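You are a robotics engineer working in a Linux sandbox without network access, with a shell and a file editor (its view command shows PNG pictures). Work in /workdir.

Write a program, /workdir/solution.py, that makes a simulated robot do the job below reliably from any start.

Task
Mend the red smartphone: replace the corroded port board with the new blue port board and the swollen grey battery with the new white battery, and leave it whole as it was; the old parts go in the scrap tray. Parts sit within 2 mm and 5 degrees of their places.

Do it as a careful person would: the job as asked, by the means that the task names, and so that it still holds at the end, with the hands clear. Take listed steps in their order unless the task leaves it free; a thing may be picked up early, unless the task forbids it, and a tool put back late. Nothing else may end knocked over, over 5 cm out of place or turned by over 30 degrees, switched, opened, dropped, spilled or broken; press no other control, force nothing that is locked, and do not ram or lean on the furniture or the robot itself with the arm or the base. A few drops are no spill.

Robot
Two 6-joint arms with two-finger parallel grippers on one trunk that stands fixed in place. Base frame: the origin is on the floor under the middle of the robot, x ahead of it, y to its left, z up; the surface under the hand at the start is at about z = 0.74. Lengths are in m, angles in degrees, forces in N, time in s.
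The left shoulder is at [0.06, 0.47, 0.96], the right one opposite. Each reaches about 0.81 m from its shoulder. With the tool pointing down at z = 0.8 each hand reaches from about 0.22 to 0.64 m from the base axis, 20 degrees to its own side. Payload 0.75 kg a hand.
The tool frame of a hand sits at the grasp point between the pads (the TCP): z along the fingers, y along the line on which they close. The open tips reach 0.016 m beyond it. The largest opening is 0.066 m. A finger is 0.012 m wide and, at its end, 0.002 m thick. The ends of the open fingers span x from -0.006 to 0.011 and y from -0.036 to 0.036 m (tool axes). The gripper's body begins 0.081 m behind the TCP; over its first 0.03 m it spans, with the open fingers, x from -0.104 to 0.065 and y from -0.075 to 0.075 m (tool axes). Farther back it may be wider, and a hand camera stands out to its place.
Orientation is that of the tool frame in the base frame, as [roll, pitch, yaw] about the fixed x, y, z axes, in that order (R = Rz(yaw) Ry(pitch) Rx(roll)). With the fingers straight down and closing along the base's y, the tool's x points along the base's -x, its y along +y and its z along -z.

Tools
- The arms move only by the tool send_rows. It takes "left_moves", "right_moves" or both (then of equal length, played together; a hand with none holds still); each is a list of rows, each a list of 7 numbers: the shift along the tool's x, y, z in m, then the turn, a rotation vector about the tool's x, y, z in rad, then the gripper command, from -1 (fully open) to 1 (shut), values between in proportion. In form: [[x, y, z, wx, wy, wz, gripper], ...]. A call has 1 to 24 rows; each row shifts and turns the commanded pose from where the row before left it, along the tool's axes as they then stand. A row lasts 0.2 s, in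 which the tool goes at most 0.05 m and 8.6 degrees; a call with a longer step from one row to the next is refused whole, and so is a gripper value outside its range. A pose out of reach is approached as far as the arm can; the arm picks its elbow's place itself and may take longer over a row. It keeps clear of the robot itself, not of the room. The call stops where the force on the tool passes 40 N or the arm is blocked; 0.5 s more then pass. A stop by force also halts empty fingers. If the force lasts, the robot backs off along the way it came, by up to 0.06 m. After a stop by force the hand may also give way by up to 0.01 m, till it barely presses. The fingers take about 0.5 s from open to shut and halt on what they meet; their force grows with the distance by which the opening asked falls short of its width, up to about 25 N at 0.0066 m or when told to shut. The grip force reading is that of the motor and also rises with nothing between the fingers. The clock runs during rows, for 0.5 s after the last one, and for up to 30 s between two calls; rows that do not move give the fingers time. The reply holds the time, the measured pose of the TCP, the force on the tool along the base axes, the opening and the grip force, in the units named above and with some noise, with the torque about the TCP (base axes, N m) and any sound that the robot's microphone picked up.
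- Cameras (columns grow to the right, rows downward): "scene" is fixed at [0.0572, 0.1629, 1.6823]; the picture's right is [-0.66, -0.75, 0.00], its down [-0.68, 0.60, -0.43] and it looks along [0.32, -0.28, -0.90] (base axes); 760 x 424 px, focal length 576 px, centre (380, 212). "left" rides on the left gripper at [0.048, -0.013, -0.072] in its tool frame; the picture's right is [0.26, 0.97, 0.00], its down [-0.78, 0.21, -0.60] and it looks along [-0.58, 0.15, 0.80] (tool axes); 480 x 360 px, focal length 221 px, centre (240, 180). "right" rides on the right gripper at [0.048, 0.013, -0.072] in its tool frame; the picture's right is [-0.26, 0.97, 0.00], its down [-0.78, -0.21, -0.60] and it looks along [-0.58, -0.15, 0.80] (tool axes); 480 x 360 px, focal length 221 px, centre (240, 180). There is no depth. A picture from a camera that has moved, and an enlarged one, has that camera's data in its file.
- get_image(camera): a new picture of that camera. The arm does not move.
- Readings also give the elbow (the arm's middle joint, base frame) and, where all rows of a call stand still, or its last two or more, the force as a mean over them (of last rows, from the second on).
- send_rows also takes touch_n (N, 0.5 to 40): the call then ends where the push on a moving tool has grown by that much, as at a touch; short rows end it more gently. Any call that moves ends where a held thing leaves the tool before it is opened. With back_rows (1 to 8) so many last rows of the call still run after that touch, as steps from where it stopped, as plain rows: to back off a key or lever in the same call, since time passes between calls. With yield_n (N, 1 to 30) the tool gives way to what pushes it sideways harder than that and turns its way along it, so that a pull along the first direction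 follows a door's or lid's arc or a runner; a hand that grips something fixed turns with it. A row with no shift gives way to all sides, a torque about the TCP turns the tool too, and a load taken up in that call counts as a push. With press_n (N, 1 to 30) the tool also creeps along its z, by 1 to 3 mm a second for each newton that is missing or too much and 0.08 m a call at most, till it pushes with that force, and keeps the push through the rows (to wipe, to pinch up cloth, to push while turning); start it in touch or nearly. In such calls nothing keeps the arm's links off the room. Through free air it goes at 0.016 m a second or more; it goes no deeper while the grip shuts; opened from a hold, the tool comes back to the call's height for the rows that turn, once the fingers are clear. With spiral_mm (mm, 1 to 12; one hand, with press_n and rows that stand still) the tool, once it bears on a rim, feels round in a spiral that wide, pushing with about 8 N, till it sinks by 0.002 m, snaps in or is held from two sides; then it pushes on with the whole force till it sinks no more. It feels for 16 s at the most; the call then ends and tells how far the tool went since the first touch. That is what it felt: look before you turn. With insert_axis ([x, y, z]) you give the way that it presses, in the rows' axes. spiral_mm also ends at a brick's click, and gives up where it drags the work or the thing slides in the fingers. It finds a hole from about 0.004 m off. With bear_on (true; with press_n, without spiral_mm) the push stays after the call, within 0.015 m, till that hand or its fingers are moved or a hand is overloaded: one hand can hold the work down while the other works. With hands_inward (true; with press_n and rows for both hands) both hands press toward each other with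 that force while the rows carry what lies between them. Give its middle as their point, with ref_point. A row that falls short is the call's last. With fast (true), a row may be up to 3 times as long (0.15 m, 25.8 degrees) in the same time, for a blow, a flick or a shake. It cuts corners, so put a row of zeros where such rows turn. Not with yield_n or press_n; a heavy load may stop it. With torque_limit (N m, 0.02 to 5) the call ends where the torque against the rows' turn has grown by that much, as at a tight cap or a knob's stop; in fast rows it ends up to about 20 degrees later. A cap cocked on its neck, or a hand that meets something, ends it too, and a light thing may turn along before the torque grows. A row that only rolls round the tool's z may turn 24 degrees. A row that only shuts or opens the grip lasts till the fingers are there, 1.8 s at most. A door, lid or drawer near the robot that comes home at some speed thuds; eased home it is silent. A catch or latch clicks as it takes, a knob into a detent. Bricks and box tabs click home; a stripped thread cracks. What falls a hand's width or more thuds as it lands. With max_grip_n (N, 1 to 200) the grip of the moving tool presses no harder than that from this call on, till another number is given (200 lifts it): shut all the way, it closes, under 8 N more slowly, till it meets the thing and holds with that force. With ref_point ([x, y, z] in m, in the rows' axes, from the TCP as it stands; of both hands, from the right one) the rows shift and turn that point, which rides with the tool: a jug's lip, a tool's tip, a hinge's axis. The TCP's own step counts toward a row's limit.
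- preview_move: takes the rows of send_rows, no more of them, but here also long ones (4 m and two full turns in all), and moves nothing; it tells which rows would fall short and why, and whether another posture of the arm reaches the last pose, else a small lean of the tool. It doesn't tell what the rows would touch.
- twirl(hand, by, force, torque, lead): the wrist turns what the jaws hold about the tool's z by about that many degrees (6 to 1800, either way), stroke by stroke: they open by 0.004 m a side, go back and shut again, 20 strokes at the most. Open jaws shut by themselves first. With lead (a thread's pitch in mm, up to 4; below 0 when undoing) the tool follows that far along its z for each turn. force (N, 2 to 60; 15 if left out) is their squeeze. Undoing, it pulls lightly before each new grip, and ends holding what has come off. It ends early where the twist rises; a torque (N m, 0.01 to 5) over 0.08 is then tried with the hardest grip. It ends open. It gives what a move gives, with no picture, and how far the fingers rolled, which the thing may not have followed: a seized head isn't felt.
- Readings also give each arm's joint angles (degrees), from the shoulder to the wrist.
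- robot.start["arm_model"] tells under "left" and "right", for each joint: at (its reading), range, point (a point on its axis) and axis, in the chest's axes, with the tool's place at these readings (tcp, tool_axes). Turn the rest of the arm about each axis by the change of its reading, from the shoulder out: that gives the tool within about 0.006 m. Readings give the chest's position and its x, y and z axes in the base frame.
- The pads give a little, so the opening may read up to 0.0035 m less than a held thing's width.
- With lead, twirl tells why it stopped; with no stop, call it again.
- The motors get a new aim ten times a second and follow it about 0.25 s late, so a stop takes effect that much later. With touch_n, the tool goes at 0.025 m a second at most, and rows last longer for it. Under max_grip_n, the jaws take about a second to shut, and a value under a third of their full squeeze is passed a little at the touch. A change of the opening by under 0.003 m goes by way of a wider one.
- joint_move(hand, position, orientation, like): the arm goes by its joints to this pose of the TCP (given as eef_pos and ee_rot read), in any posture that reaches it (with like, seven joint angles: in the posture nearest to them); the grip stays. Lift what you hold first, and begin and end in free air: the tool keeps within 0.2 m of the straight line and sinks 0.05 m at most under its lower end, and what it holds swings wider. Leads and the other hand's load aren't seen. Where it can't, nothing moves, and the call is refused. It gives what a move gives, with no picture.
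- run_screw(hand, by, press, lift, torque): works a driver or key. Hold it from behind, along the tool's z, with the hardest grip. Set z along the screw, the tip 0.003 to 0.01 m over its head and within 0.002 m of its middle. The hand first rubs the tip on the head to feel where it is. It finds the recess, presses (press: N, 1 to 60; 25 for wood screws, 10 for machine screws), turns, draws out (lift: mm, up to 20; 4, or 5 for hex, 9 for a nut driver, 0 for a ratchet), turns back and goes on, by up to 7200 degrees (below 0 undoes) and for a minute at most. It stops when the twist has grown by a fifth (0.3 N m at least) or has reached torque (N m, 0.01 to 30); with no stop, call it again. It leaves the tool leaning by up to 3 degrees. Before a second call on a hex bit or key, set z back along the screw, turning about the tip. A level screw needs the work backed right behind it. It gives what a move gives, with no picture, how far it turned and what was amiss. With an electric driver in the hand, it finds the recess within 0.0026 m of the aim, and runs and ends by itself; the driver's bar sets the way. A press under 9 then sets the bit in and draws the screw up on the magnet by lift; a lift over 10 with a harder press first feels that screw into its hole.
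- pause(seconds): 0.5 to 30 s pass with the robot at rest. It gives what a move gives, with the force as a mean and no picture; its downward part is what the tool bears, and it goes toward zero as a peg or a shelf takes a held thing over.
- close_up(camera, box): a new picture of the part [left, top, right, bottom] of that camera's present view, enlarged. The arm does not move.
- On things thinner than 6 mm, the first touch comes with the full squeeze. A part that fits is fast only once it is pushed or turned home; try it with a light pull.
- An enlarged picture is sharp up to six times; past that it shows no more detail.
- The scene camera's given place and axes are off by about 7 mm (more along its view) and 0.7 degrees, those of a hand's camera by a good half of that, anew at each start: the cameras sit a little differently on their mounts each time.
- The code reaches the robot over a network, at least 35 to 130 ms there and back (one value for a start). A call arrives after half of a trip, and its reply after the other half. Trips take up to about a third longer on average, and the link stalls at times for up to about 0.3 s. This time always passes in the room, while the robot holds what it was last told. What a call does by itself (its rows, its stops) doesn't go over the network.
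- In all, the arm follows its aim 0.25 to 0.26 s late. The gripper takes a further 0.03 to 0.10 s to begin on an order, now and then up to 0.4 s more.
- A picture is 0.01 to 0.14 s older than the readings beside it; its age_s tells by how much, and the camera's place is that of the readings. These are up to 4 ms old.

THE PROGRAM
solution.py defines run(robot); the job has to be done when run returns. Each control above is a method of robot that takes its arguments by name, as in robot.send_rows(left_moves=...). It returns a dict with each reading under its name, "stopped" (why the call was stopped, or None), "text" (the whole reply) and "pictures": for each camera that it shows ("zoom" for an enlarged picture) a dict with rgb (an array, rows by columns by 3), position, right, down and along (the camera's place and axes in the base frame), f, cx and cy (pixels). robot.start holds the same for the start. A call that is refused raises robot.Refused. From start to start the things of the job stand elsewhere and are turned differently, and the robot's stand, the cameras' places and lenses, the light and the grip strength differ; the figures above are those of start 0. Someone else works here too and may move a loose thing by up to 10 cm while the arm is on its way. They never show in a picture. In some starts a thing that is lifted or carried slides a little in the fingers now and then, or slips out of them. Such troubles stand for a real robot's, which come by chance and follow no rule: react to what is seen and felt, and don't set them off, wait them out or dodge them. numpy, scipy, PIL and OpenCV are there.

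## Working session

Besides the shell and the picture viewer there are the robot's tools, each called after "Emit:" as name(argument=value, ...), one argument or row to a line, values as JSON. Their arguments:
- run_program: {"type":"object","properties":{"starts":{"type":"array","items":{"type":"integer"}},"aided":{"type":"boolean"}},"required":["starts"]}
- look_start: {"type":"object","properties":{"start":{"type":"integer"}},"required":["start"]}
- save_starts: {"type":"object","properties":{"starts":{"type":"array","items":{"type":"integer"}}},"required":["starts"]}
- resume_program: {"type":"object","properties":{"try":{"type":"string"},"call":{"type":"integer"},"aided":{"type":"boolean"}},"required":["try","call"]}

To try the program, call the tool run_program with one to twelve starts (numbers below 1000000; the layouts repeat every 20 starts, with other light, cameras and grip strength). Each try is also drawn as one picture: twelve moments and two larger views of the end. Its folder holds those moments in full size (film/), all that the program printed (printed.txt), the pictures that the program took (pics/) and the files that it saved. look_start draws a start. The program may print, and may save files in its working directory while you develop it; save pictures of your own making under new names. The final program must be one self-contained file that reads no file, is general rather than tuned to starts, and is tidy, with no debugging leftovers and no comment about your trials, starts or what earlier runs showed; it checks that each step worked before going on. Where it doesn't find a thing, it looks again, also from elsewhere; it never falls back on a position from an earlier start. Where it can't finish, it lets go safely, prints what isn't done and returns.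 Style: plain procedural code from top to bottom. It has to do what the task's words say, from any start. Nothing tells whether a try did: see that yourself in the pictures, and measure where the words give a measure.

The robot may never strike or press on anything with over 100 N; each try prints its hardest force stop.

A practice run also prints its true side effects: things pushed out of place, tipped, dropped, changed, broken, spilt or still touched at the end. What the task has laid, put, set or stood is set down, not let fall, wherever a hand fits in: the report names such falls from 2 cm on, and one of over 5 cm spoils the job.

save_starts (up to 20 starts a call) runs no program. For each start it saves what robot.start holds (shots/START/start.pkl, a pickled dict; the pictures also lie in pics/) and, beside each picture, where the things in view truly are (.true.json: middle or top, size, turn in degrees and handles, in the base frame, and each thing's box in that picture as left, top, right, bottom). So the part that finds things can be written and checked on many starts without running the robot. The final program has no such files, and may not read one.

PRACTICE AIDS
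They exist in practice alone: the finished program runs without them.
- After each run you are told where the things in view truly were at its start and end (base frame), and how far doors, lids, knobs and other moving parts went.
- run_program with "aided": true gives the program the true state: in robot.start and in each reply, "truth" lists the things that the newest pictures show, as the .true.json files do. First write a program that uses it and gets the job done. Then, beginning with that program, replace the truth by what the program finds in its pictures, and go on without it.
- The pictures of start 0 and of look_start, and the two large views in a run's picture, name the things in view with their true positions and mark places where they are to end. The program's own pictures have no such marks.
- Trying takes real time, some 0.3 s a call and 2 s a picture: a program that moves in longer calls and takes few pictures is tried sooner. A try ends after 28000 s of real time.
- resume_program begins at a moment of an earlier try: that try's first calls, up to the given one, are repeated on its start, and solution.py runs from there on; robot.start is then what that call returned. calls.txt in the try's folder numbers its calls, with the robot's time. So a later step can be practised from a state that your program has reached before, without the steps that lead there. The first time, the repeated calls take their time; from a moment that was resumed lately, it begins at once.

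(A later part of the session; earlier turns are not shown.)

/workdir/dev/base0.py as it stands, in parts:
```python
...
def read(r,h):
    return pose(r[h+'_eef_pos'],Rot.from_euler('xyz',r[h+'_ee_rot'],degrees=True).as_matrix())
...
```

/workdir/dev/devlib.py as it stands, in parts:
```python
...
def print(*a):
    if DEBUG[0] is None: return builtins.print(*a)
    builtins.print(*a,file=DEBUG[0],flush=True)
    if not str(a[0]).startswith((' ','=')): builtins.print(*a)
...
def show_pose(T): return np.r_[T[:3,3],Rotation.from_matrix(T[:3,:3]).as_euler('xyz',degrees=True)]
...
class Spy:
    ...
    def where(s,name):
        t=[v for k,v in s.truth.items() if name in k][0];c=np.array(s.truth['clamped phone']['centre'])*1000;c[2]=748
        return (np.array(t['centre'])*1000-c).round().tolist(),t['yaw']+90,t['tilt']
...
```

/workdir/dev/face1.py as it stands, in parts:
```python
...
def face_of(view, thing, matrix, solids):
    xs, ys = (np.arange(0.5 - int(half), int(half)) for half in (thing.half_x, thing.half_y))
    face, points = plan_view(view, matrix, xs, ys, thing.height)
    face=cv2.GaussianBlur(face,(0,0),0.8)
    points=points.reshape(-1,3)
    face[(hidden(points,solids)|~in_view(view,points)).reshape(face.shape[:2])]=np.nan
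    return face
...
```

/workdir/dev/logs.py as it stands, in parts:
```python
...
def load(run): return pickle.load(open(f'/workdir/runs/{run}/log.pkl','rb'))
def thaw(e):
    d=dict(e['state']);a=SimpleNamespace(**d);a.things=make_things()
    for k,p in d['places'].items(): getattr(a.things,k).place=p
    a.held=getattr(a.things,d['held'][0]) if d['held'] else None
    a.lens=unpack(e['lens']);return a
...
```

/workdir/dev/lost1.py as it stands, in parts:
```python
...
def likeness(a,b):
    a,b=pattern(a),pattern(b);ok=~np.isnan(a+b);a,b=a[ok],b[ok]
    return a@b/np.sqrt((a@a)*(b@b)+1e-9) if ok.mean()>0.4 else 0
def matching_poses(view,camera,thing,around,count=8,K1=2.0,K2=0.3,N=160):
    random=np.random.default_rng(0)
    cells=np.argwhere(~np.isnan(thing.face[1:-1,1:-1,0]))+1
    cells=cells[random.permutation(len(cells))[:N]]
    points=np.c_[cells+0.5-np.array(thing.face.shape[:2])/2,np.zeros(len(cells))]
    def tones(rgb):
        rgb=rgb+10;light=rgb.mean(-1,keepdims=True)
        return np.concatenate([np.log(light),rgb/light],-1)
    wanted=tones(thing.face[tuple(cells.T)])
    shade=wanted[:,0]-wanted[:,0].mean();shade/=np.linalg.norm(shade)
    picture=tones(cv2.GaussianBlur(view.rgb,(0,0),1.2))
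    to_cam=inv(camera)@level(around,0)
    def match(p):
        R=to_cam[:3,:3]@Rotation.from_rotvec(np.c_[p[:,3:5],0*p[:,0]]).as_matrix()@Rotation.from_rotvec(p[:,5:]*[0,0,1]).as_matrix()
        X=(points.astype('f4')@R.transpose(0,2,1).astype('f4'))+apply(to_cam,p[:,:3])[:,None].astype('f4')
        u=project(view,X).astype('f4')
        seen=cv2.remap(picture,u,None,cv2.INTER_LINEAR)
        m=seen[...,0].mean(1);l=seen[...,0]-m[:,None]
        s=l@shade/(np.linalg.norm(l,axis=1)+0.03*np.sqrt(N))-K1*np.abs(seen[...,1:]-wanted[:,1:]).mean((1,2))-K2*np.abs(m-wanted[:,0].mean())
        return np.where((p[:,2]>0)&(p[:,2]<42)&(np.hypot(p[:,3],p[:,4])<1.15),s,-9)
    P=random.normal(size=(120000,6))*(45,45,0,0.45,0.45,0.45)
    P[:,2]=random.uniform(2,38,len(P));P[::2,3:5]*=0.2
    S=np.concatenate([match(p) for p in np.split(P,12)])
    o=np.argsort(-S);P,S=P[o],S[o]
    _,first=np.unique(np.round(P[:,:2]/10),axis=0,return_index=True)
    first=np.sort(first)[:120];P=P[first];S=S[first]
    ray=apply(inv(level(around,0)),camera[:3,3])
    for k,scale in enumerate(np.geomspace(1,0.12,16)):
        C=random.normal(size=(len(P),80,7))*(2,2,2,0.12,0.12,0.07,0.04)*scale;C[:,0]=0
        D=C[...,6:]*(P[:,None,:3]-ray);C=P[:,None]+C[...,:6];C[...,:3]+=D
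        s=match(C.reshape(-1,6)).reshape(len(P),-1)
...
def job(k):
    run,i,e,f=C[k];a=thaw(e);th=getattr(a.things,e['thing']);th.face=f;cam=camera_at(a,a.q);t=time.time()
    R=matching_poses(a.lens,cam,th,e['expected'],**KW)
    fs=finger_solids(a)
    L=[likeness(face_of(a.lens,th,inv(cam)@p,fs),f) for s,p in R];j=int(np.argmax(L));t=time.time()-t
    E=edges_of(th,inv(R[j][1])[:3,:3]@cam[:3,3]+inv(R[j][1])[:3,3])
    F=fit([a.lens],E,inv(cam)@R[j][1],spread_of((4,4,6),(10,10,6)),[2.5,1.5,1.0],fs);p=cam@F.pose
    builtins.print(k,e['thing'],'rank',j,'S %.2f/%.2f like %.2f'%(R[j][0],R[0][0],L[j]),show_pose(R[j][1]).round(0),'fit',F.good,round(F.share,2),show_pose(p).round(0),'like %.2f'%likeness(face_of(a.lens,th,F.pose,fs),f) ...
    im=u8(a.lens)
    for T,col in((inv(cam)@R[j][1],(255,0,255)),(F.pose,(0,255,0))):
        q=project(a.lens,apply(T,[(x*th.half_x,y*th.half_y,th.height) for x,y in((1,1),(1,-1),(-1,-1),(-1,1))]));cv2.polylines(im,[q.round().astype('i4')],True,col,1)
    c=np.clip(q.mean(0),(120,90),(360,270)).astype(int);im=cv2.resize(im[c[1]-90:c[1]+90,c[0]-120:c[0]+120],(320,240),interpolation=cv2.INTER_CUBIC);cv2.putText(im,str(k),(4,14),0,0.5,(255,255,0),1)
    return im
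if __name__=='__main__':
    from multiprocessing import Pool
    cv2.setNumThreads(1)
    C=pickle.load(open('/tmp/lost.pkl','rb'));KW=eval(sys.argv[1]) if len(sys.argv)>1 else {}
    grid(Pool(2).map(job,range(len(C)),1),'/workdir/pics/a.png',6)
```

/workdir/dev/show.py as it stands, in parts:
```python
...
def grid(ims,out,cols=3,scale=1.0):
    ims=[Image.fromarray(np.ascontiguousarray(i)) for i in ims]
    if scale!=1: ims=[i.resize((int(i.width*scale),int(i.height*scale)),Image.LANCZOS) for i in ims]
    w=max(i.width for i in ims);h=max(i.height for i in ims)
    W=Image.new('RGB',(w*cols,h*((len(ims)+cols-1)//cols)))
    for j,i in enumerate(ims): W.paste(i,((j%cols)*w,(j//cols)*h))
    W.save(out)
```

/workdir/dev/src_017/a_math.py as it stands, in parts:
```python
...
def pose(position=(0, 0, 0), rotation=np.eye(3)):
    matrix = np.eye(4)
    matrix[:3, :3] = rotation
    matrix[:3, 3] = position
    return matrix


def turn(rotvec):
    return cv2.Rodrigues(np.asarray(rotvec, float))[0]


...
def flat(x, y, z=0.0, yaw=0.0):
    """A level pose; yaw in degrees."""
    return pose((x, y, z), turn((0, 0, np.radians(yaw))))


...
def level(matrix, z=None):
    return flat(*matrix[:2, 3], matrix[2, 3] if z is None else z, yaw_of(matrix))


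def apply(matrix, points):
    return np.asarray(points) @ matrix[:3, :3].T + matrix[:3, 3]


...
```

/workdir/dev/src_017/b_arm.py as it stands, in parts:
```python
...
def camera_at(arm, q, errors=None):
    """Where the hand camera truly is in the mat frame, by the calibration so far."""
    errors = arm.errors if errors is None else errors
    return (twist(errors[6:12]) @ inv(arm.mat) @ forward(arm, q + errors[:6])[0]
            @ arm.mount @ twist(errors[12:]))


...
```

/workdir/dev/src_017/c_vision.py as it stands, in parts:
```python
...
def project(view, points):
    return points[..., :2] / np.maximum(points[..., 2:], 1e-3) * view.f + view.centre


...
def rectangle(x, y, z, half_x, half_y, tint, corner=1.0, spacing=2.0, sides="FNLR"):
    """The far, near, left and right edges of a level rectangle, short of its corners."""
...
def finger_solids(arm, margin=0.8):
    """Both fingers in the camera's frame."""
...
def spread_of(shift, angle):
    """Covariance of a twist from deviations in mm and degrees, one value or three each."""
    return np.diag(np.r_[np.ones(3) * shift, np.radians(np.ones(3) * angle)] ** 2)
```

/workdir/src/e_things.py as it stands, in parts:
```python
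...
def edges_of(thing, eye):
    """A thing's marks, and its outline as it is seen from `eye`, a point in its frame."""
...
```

View /workdir/pics/a.png

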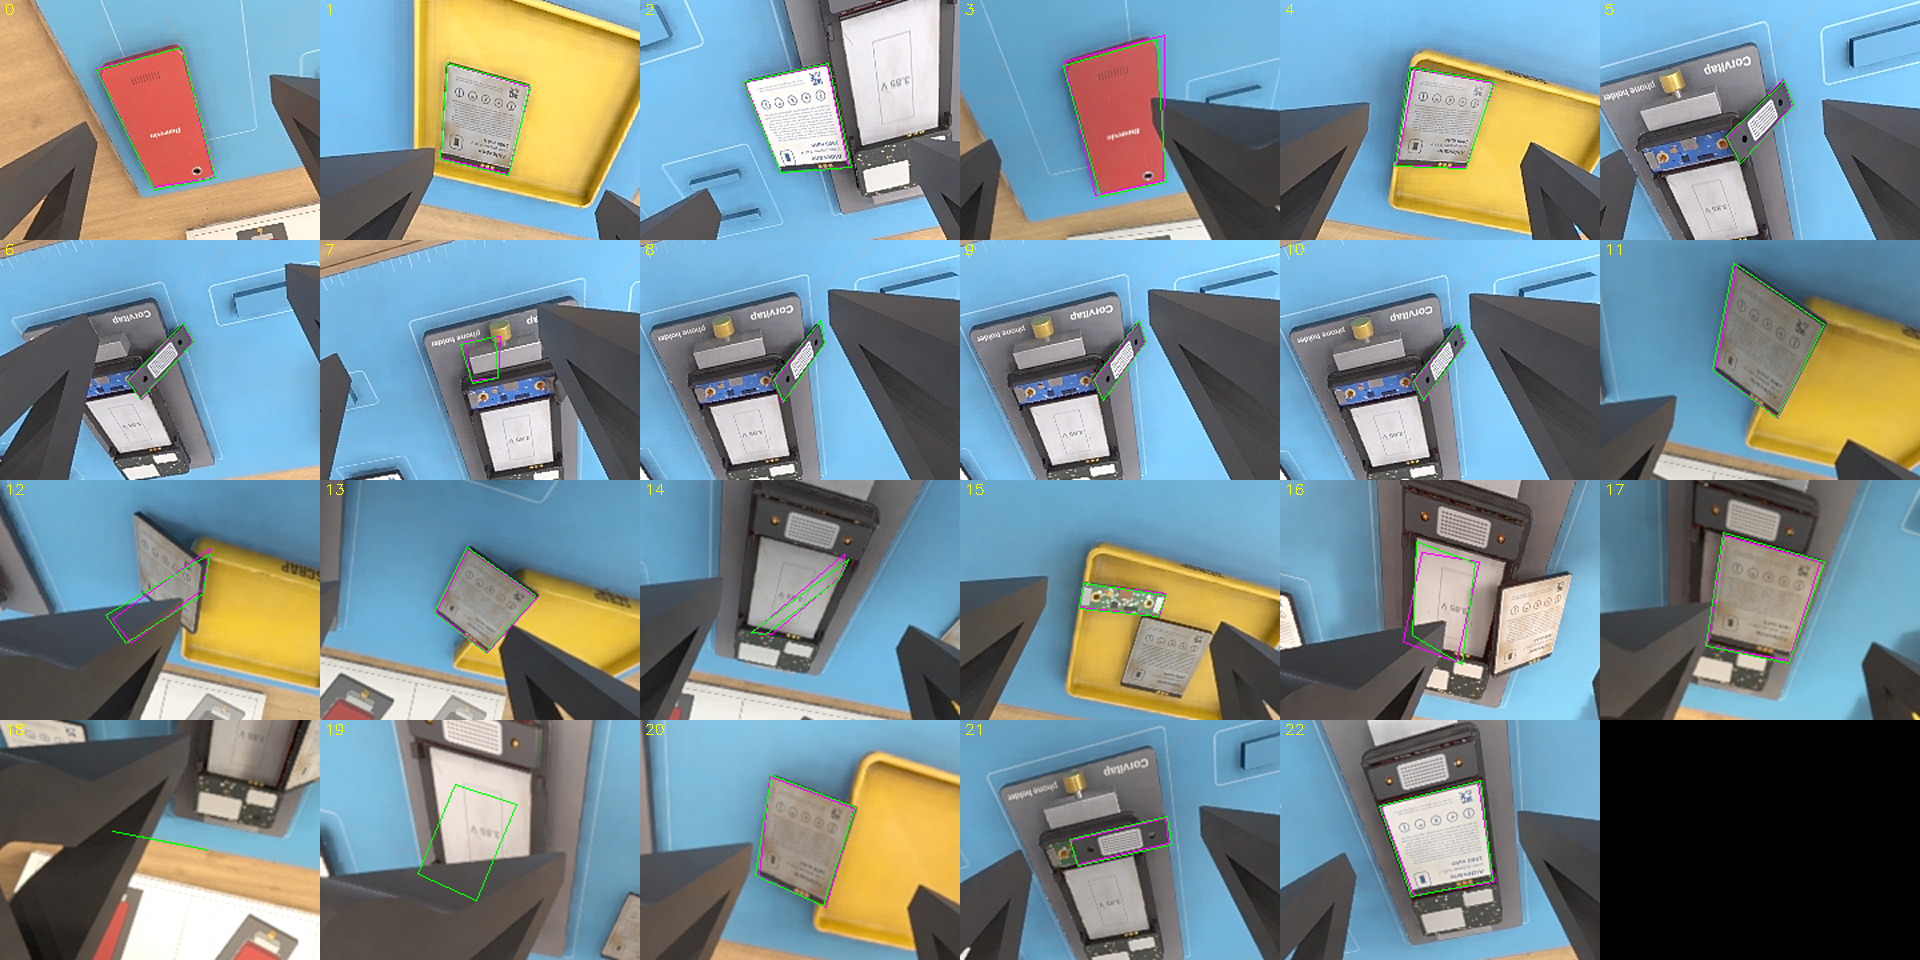

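```bash
cd /workdir/dev; python3 - <<'E'
s=open('lost1.py').read()
s=s.replace("count=8,K1=2.0,K2=0.3,N=160)","count=8,K1=2.0,K2=0.3,N=160,W=1.0,NS=12,NC=120,BL=1.2)")
s=s.replace("shade=wanted[:,0]-wanted[:,0].mean();shade/=np.linalg.norm(shade)","shade=wanted[:,0]-np.median(wanted[:,0]);sc=np.abs(shade).mean();shade=np.tanh((wanted[:,0]-wanted[:,0].mean())/sc/W);shade-=shade.mean();shade/=np.linalg.norm(shade)")
s=s.replace("s=l@shade/(np.linalg.norm(l,axis=1)+0.03*np.sqrt(N))-K1","c=np.abs(l).mean(1);l=np.tanh(l/c[:,None].clip(0.5*sc)/W);l-=l.mean(1,keepdims=True)\n        s=l@shade/(np.linalg.norm(l,axis=1)+0.03*np.sqrt(N))-0.3*np.abs(np.log((c+0.02)/(sc+0.02)))-K1")
s=s.replace("return np.where((p[:,2]>0)","facing=-(R[:,:,2]*X[:,0]).sum(1)/np.linalg.norm(X[:,0],axis=1)\n        return np.where((facing>0.3)&(p[:,2]>0)")
s=s.replace("120000","10000*NS").replace("np.split(P,12)","np.split(P,NS)").replace("[:120]","[:NC]").replace("(0,0),1.2))","(0,0),BL))")
s=s.replace("    builtins.print(k,e['thing']","    if VERB: builtins.print(k,e['thing']").replace("    return im\n","    return im,F.share,likeness(face_of(a.lens,th,F.pose,fs),f),j\n")
s=s.replace("KW=eval(sys.argv[1]) if len(sys.argv)>1 else {}\n    grid(Pool(2).map(job,range(len(C)),1),'/workdir/pics/a.png',6)","""VERB=len(sys.argv)<3
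    for arg in sys.argv[1:]:
        KW=eval('dict(%s)'%arg);R=Pool(2).map(job,range(len(C)),1);grid([r[0] for r in R],'/workdir/pics/a.png',6)
        builtins.print(arg,'missed',[k for k,r in enumerate(R) if not(r[1]>0.55 and r[2]>0.52)],'weak',[(k,round(float(r[2]),2)) for k,r in enumerate(R) if r[1]>0.55 and 0.52<r[2]<0.78],'ranks',[r[3] for r in R])""")
open('lost1.py','w').write(s)
E
OMP_NUM_THREADS=1 python3 lost1.py "" "W=2" "W=0.6" "K1=4" "K2=0.1" "BL=2" "NS=30,NC=200"
```

```text
 missed [3, 12, 14, 16, 18, 19] weak [(7, 0.66), (17, 0.68)] ranks [33, 2, 0, 0, 0, 1, 0, 21, 1, 2, 0, 2, 2, 1, 3, 2, 11, 15, 1, 4, 2, 1, 0]
W=2 missed [0, 3, 12, 14, 16, 18, 19, 20] weak [(7, 0.66)] ranks [16, 7, 0, 25, 3, 0, 0, 14, 0, 2, 2, 4, 21, 5, 8, 0, 11, 17, 2, 3, 11, 1, 0]
W=0.6 missed [3, 12, 14, 16, 18, 19] weak [(7, 0.66), (17, 0.68)] ranks [26, 4, 0, 0, 2, 3, 0, 27, 1, 0, 2, 2, 2, 2, 4, 1, 21, 18, 1, 2, 0, 0, 2]
K1=4 missed [2, 3, 12, 14, 16, 18, 19] weak [(4, 0.78), (7, 0.67), (17, 0.68)] ranks [0, 4, 2, 0, 1, 0, 0, 28, 0, 0, 0, 8, 8, 6, 4, 1, 17, 15, 1, 32, 3, 2, 0]
K2=0.1 missed [3, 12, 14, 16, 18, 19] weak [(2, 0.66), (7, 0.66)] ranks [32, 2, 2, 0, 0, 1, 0, 0, 1, 1, 3, 1, 7, 0, 1, 2, 26, 13, 3, 4, 9, 1, 0]
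BL=2 missed [0, 3, 12, 14, 16, 18, 19] weak [(4, 0.77), (7, 0.66), (17, 0.78)] ranks [15, 5, 0, 5, 2, 4, 1, 35, 0, 1, 0, 4, 3, 6, 2, 4, 14, 18, 2, 4, 10, 3, 1]
NS=30,NC=200 missed [0, 3, 12, 14, 16, 18, 19] weak [(7, 0.66)] ranks [23, 1, 0, 17, 2, 1, 0, 23, 1, 2, 1, 1, 24, 3, 4, 0, 18, 24, 0, 17, 3, 4, 7]
```

```bash
cd /workdir/dev; cat > lost2.py <<'E'
from lost1 import *
C=pickle.load(open('/tmp/lost.pkl','rb'))
ims=[]
for k,g in((16,(1,45,15,-45)),(18,(-4,45,15,-45)),(19,(57,101,0,0))):
    run,i,e,f=C[k];a=thaw(e);th=getattr(a.things,e['thing']);th.face=f;cam=camera_at(a,a.q);fs=finger_solids(a)
    best=None
    for dx in(-6,0,6):
      for dy in(-6,0,6):
        for yaw in(0,8):
          G=inv(cam)@flat(g[0]+dx,g[1]+dy,g[2],yaw)@pose(rotation=turn((np.radians(g[3]),0,0)))
          F=fit([a.lens],edges_of(th,inv(G)[:3,3]),G,spread_of(6,10),[6,4,2.5,1.5,1],fs)
          if best is None or F.good>best.good: best=F
    ff=face_of(a.lens,th,best.pose,fs)
    print(k,best.good,best.share,show_pose(cam@best.pose),likeness(ff,f),'around',e['expected'][:3,3],np.nanmean(ff,(0,1)),np.nanmean(f,(0,1)))
    ims+=[cv2.resize(np.nan_to_num(x).astype('u1'),None,fx=5,fy=5) for x in(f,ff)]
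cv2.imwrite('/workdir/pics/a.png',np.hstack(ims)[...,::-1])
E
python3 lost2.py
```

```text
16 97 0.8508771929824561 [  0.18  43.19  17.39 -38.22   0.42   8.13] 0.746471 around [-1.26 33.34  3.  ] [209.16 186.48 165.99] [130.3  111.98  95.62]
18 97 0.8508771929824561 [ -9.22  39.36  19.94 -42.74   0.77   0.07] 0.7149103 around [ 2.61 13.47  3.  ] [166.52 152.42 131.27] [113.17 100.61  83.33]
19 95 0.8333333333333334 [ 57.2  101.4    0.28  -0.31   0.49  -9.37] 0.8721921 around [ 7.3  83.93  3.  ] [123.01 108.27  94.12] [117.86 109.56  99.03]
```

View /workdir/pics/a.png

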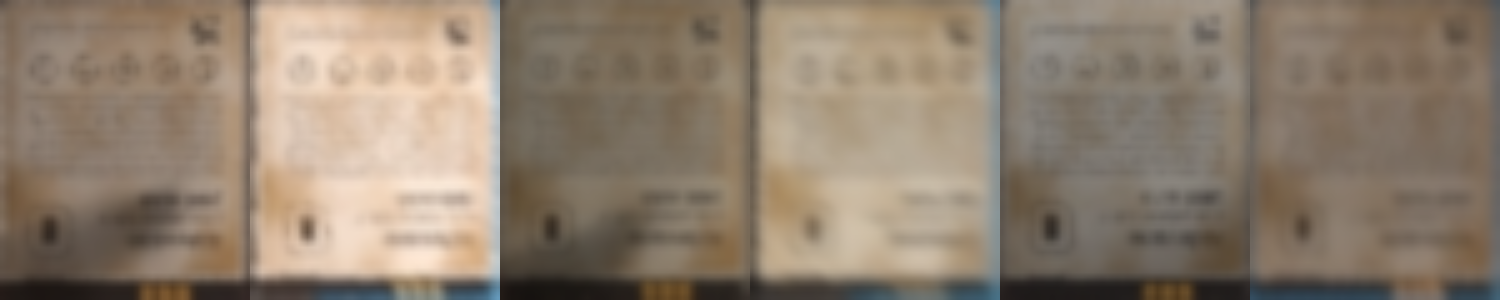

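```bash
cd /workdir/dev; python3 - <<'E'
s=open('lost1.py').read()
a=s.index('def matching_poses');b=s.index('def job')
s=s[:a]+'''def matching_poses(view,camera,thing,around,count=8,K0=1.0,K1=2.0,K2=0.2,K3=1.0,N=120,NS=12,NC=120,BL=1.2,M=2.5,SAT=0.3,BIN=10):
    random=np.random.default_rng(0)
    cells=np.argwhere(~np.isnan(thing.face[1:-1,1:-1,0]))+1
    cells=cells[random.permutation(len(cells))[:N]]
    size=np.hypot(thing.half_x,thing.half_y)
    rim=rectangle(0,0,0,thing.half_x,thing.half_y,LINE,2,size/7)
    points=np.vstack([np.c_[cells+0.5-np.array(thing.face.shape[:2])/2,np.zeros(len(cells))],rim[:,:3]+M*rim[:,6:9],rim[:,:3]-M*rim[:,6:9]]).astype('f4')
    def tones(rgb):
        rgb=rgb+10;light=rgb.mean(-1,keepdims=True)
        return np.concatenate([np.log(light),rgb/light],-1)
    wanted=tones(thing.face[tuple(cells.T)])
    shade=wanted[:,0]-wanted[:,0].mean();shade/=np.linalg.norm(shade)
    picture=tones(cv2.GaussianBlur(view.rgb,(0,0),BL))
    to_cam=inv(camera)@level(around,0)
    def match(p):
        R=to_cam[:3,:3]@Rotation.from_rotvec(np.c_[p[:,3:5],0*p[:,0]]).as_matrix()@Rotation.from_rotvec(p[:,5:]*[0,0,1]).as_matrix()
        X=(points@R.transpose(0,2,1).astype('f4'))+apply(to_cam,p[:,:3])[:,None].astype('f4')
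        u=project(view,X).astype('f4')
        seen,inner,outer=np.split(cv2.remap(picture,u,None,cv2.INTER_LINEAR),[N,N+len(rim)],1)
        m=seen[...,0].mean(1);l=seen[...,0]-m[:,None]
        s=K0*l@shade/(np.linalg.norm(l,axis=1)+0.03*np.sqrt(N))-K1*np.abs(seen[...,1:]-wanted[:,1:]).mean((1,2))-K2*np.abs(m-wanted[:,0].mean())
        s+=K3*np.minimum(np.abs(inner-outer).mean(2)/SAT,1).mean(1)
        s-=K4*np.abs(np.log((l.std(1)+.05)/(wanted[:,0].std()+.05))).clip(0.3)
        facing=-(R[:,:,2]*X[:,0]).sum(1)/np.linalg.norm(X[:,0],axis=1)
        return np.where((facing>0.3)&(p[:,2]>0)&(p[:,2]<42)&(np.hypot(p[:,3],p[:,4])<1.15),s,-9)
    P=random.normal(size=(10000*NS,6))*(45,45,0,0.45,0.45,0.45)
    P[:,2]=random.uniform(2,38,len(P));P[::2,3:5]*=0.2
    S=np.concatenate([match(p) for p in np.split(P,NS)])
    o=np.argsort(-S);P,S=P[o],S[o]
    _,first=np.unique(np.round(P[:,:2]/BIN),axis=0,return_index=True)
    first=np.sort(first)[:NC];P=P[first];S=S[first]
    ray=apply(inv(level(around,0)),camera[:3,3])
    for k,scale in enumerate(np.geomspace(1,0.12,16)):
        C=random.normal(size=(len(P),80,7))*(2,2,2,0.12,0.12,0.07,0.04)*scale;C[:,0]=0
        D=C[...,6:]*(P[:,None,:3]-ray);C=P[:,None]+C[...,:6];C[...,:3]+=D
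        s=match(C.reshape(-1,6)).reshape(len(P),-1)
        P=C[np.arange(len(P)),s.argmax(1)];S=s.max(1)
    o=np.argsort(-S)[:40]
    return [(S[i],level(around,0)@pose(P[i,:3],turn((*P[i,3:5],0))@turn((0,0,P[i,5])))@flat(0,0,-thing.height)) for i in o]
'''.replace('BIN=10)','BIN=10,K4=0.5)')+s[b:]
open('lost1.py','w').write(s)
E
OMP_NUM_THREADS=1 python3 lost1.py "" "K0=0.5" "K4=0" "K4=1" "SAT=0.15" "K1=4" "K0=0.5,K4=1,SAT=0.15,K1=3"
```

```text
 missed [12, 14] weak [(7, 0.73), (16, 0.75), (17, 0.72), (18, 0.71)] ranks [4, 0, 1, 5, 7, 3, 1, 1, 1, 1, 0, 0, 12, 6, 13, 3, 0, 7, 2, 7, 7, 1, 0]
K0=0.5 missed [12, 14] weak [(7, 0.73), (16, 0.75), (18, 0.71)] ranks [8, 4, 5, 9, 2, 0, 1, 0, 2, 0, 1, 1, 38, 6, 0, 2, 1, 8, 2, 9, 13, 2, 0]
K4=0 missed [12, 14] weak [(7, 0.73), (16, 0.75), (18, 0.71)] ranks [10, 0, 1, 5, 7, 2, 1, 0, 3, 0, 0, 7, 10, 8, 9, 4, 0, 3, 4, 1, 0, 8, 1]
K4=1 missed [12, 14] weak [(7, 0.73), (16, 0.75), (18, 0.71)] ranks [3, 10, 1, 7, 9, 3, 0, 1, 1, 1, 0, 1, 1, 4, 5, 3, 0, 6, 0, 10, 11, 1, 0]
SAT=0.15 missed [12, 14] weak [(7, 0.66), (8, 0.77), (16, 0.75), (17, 0.53), (18, 0.71)] ranks [8, 4, 0, 9, 5, 0, 0, 6, 3, 1, 1, 12, 9, 13, 6, 1, 4, 6, 2, 8, 3, 2, 4]
K1=4 missed [12, 14] weak [(7, 0.73), (8, 0.78), (9, 0.78), (16, 0.75), (18, 0.71)] ranks [6, 9, 0, 5, 5, 1, 1, 5, 3, 2, 2, 3, 23, 4, 5, 3, 0, 4, 5, 5, 5, 4, 1]
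K0=0.5,K4=1,SAT=0.15,K1=3 missed [12, 14] weak [(7, 0.73), (9, 0.78), (16, 0.75), (18, 0.71)] ranks [7, 3, 1, 7, 6, 0, 1, 2, 0, 2, 0, 12, 36, 11, 3, 8, 1, 6, 1, 6, 2, 1, 0]
```

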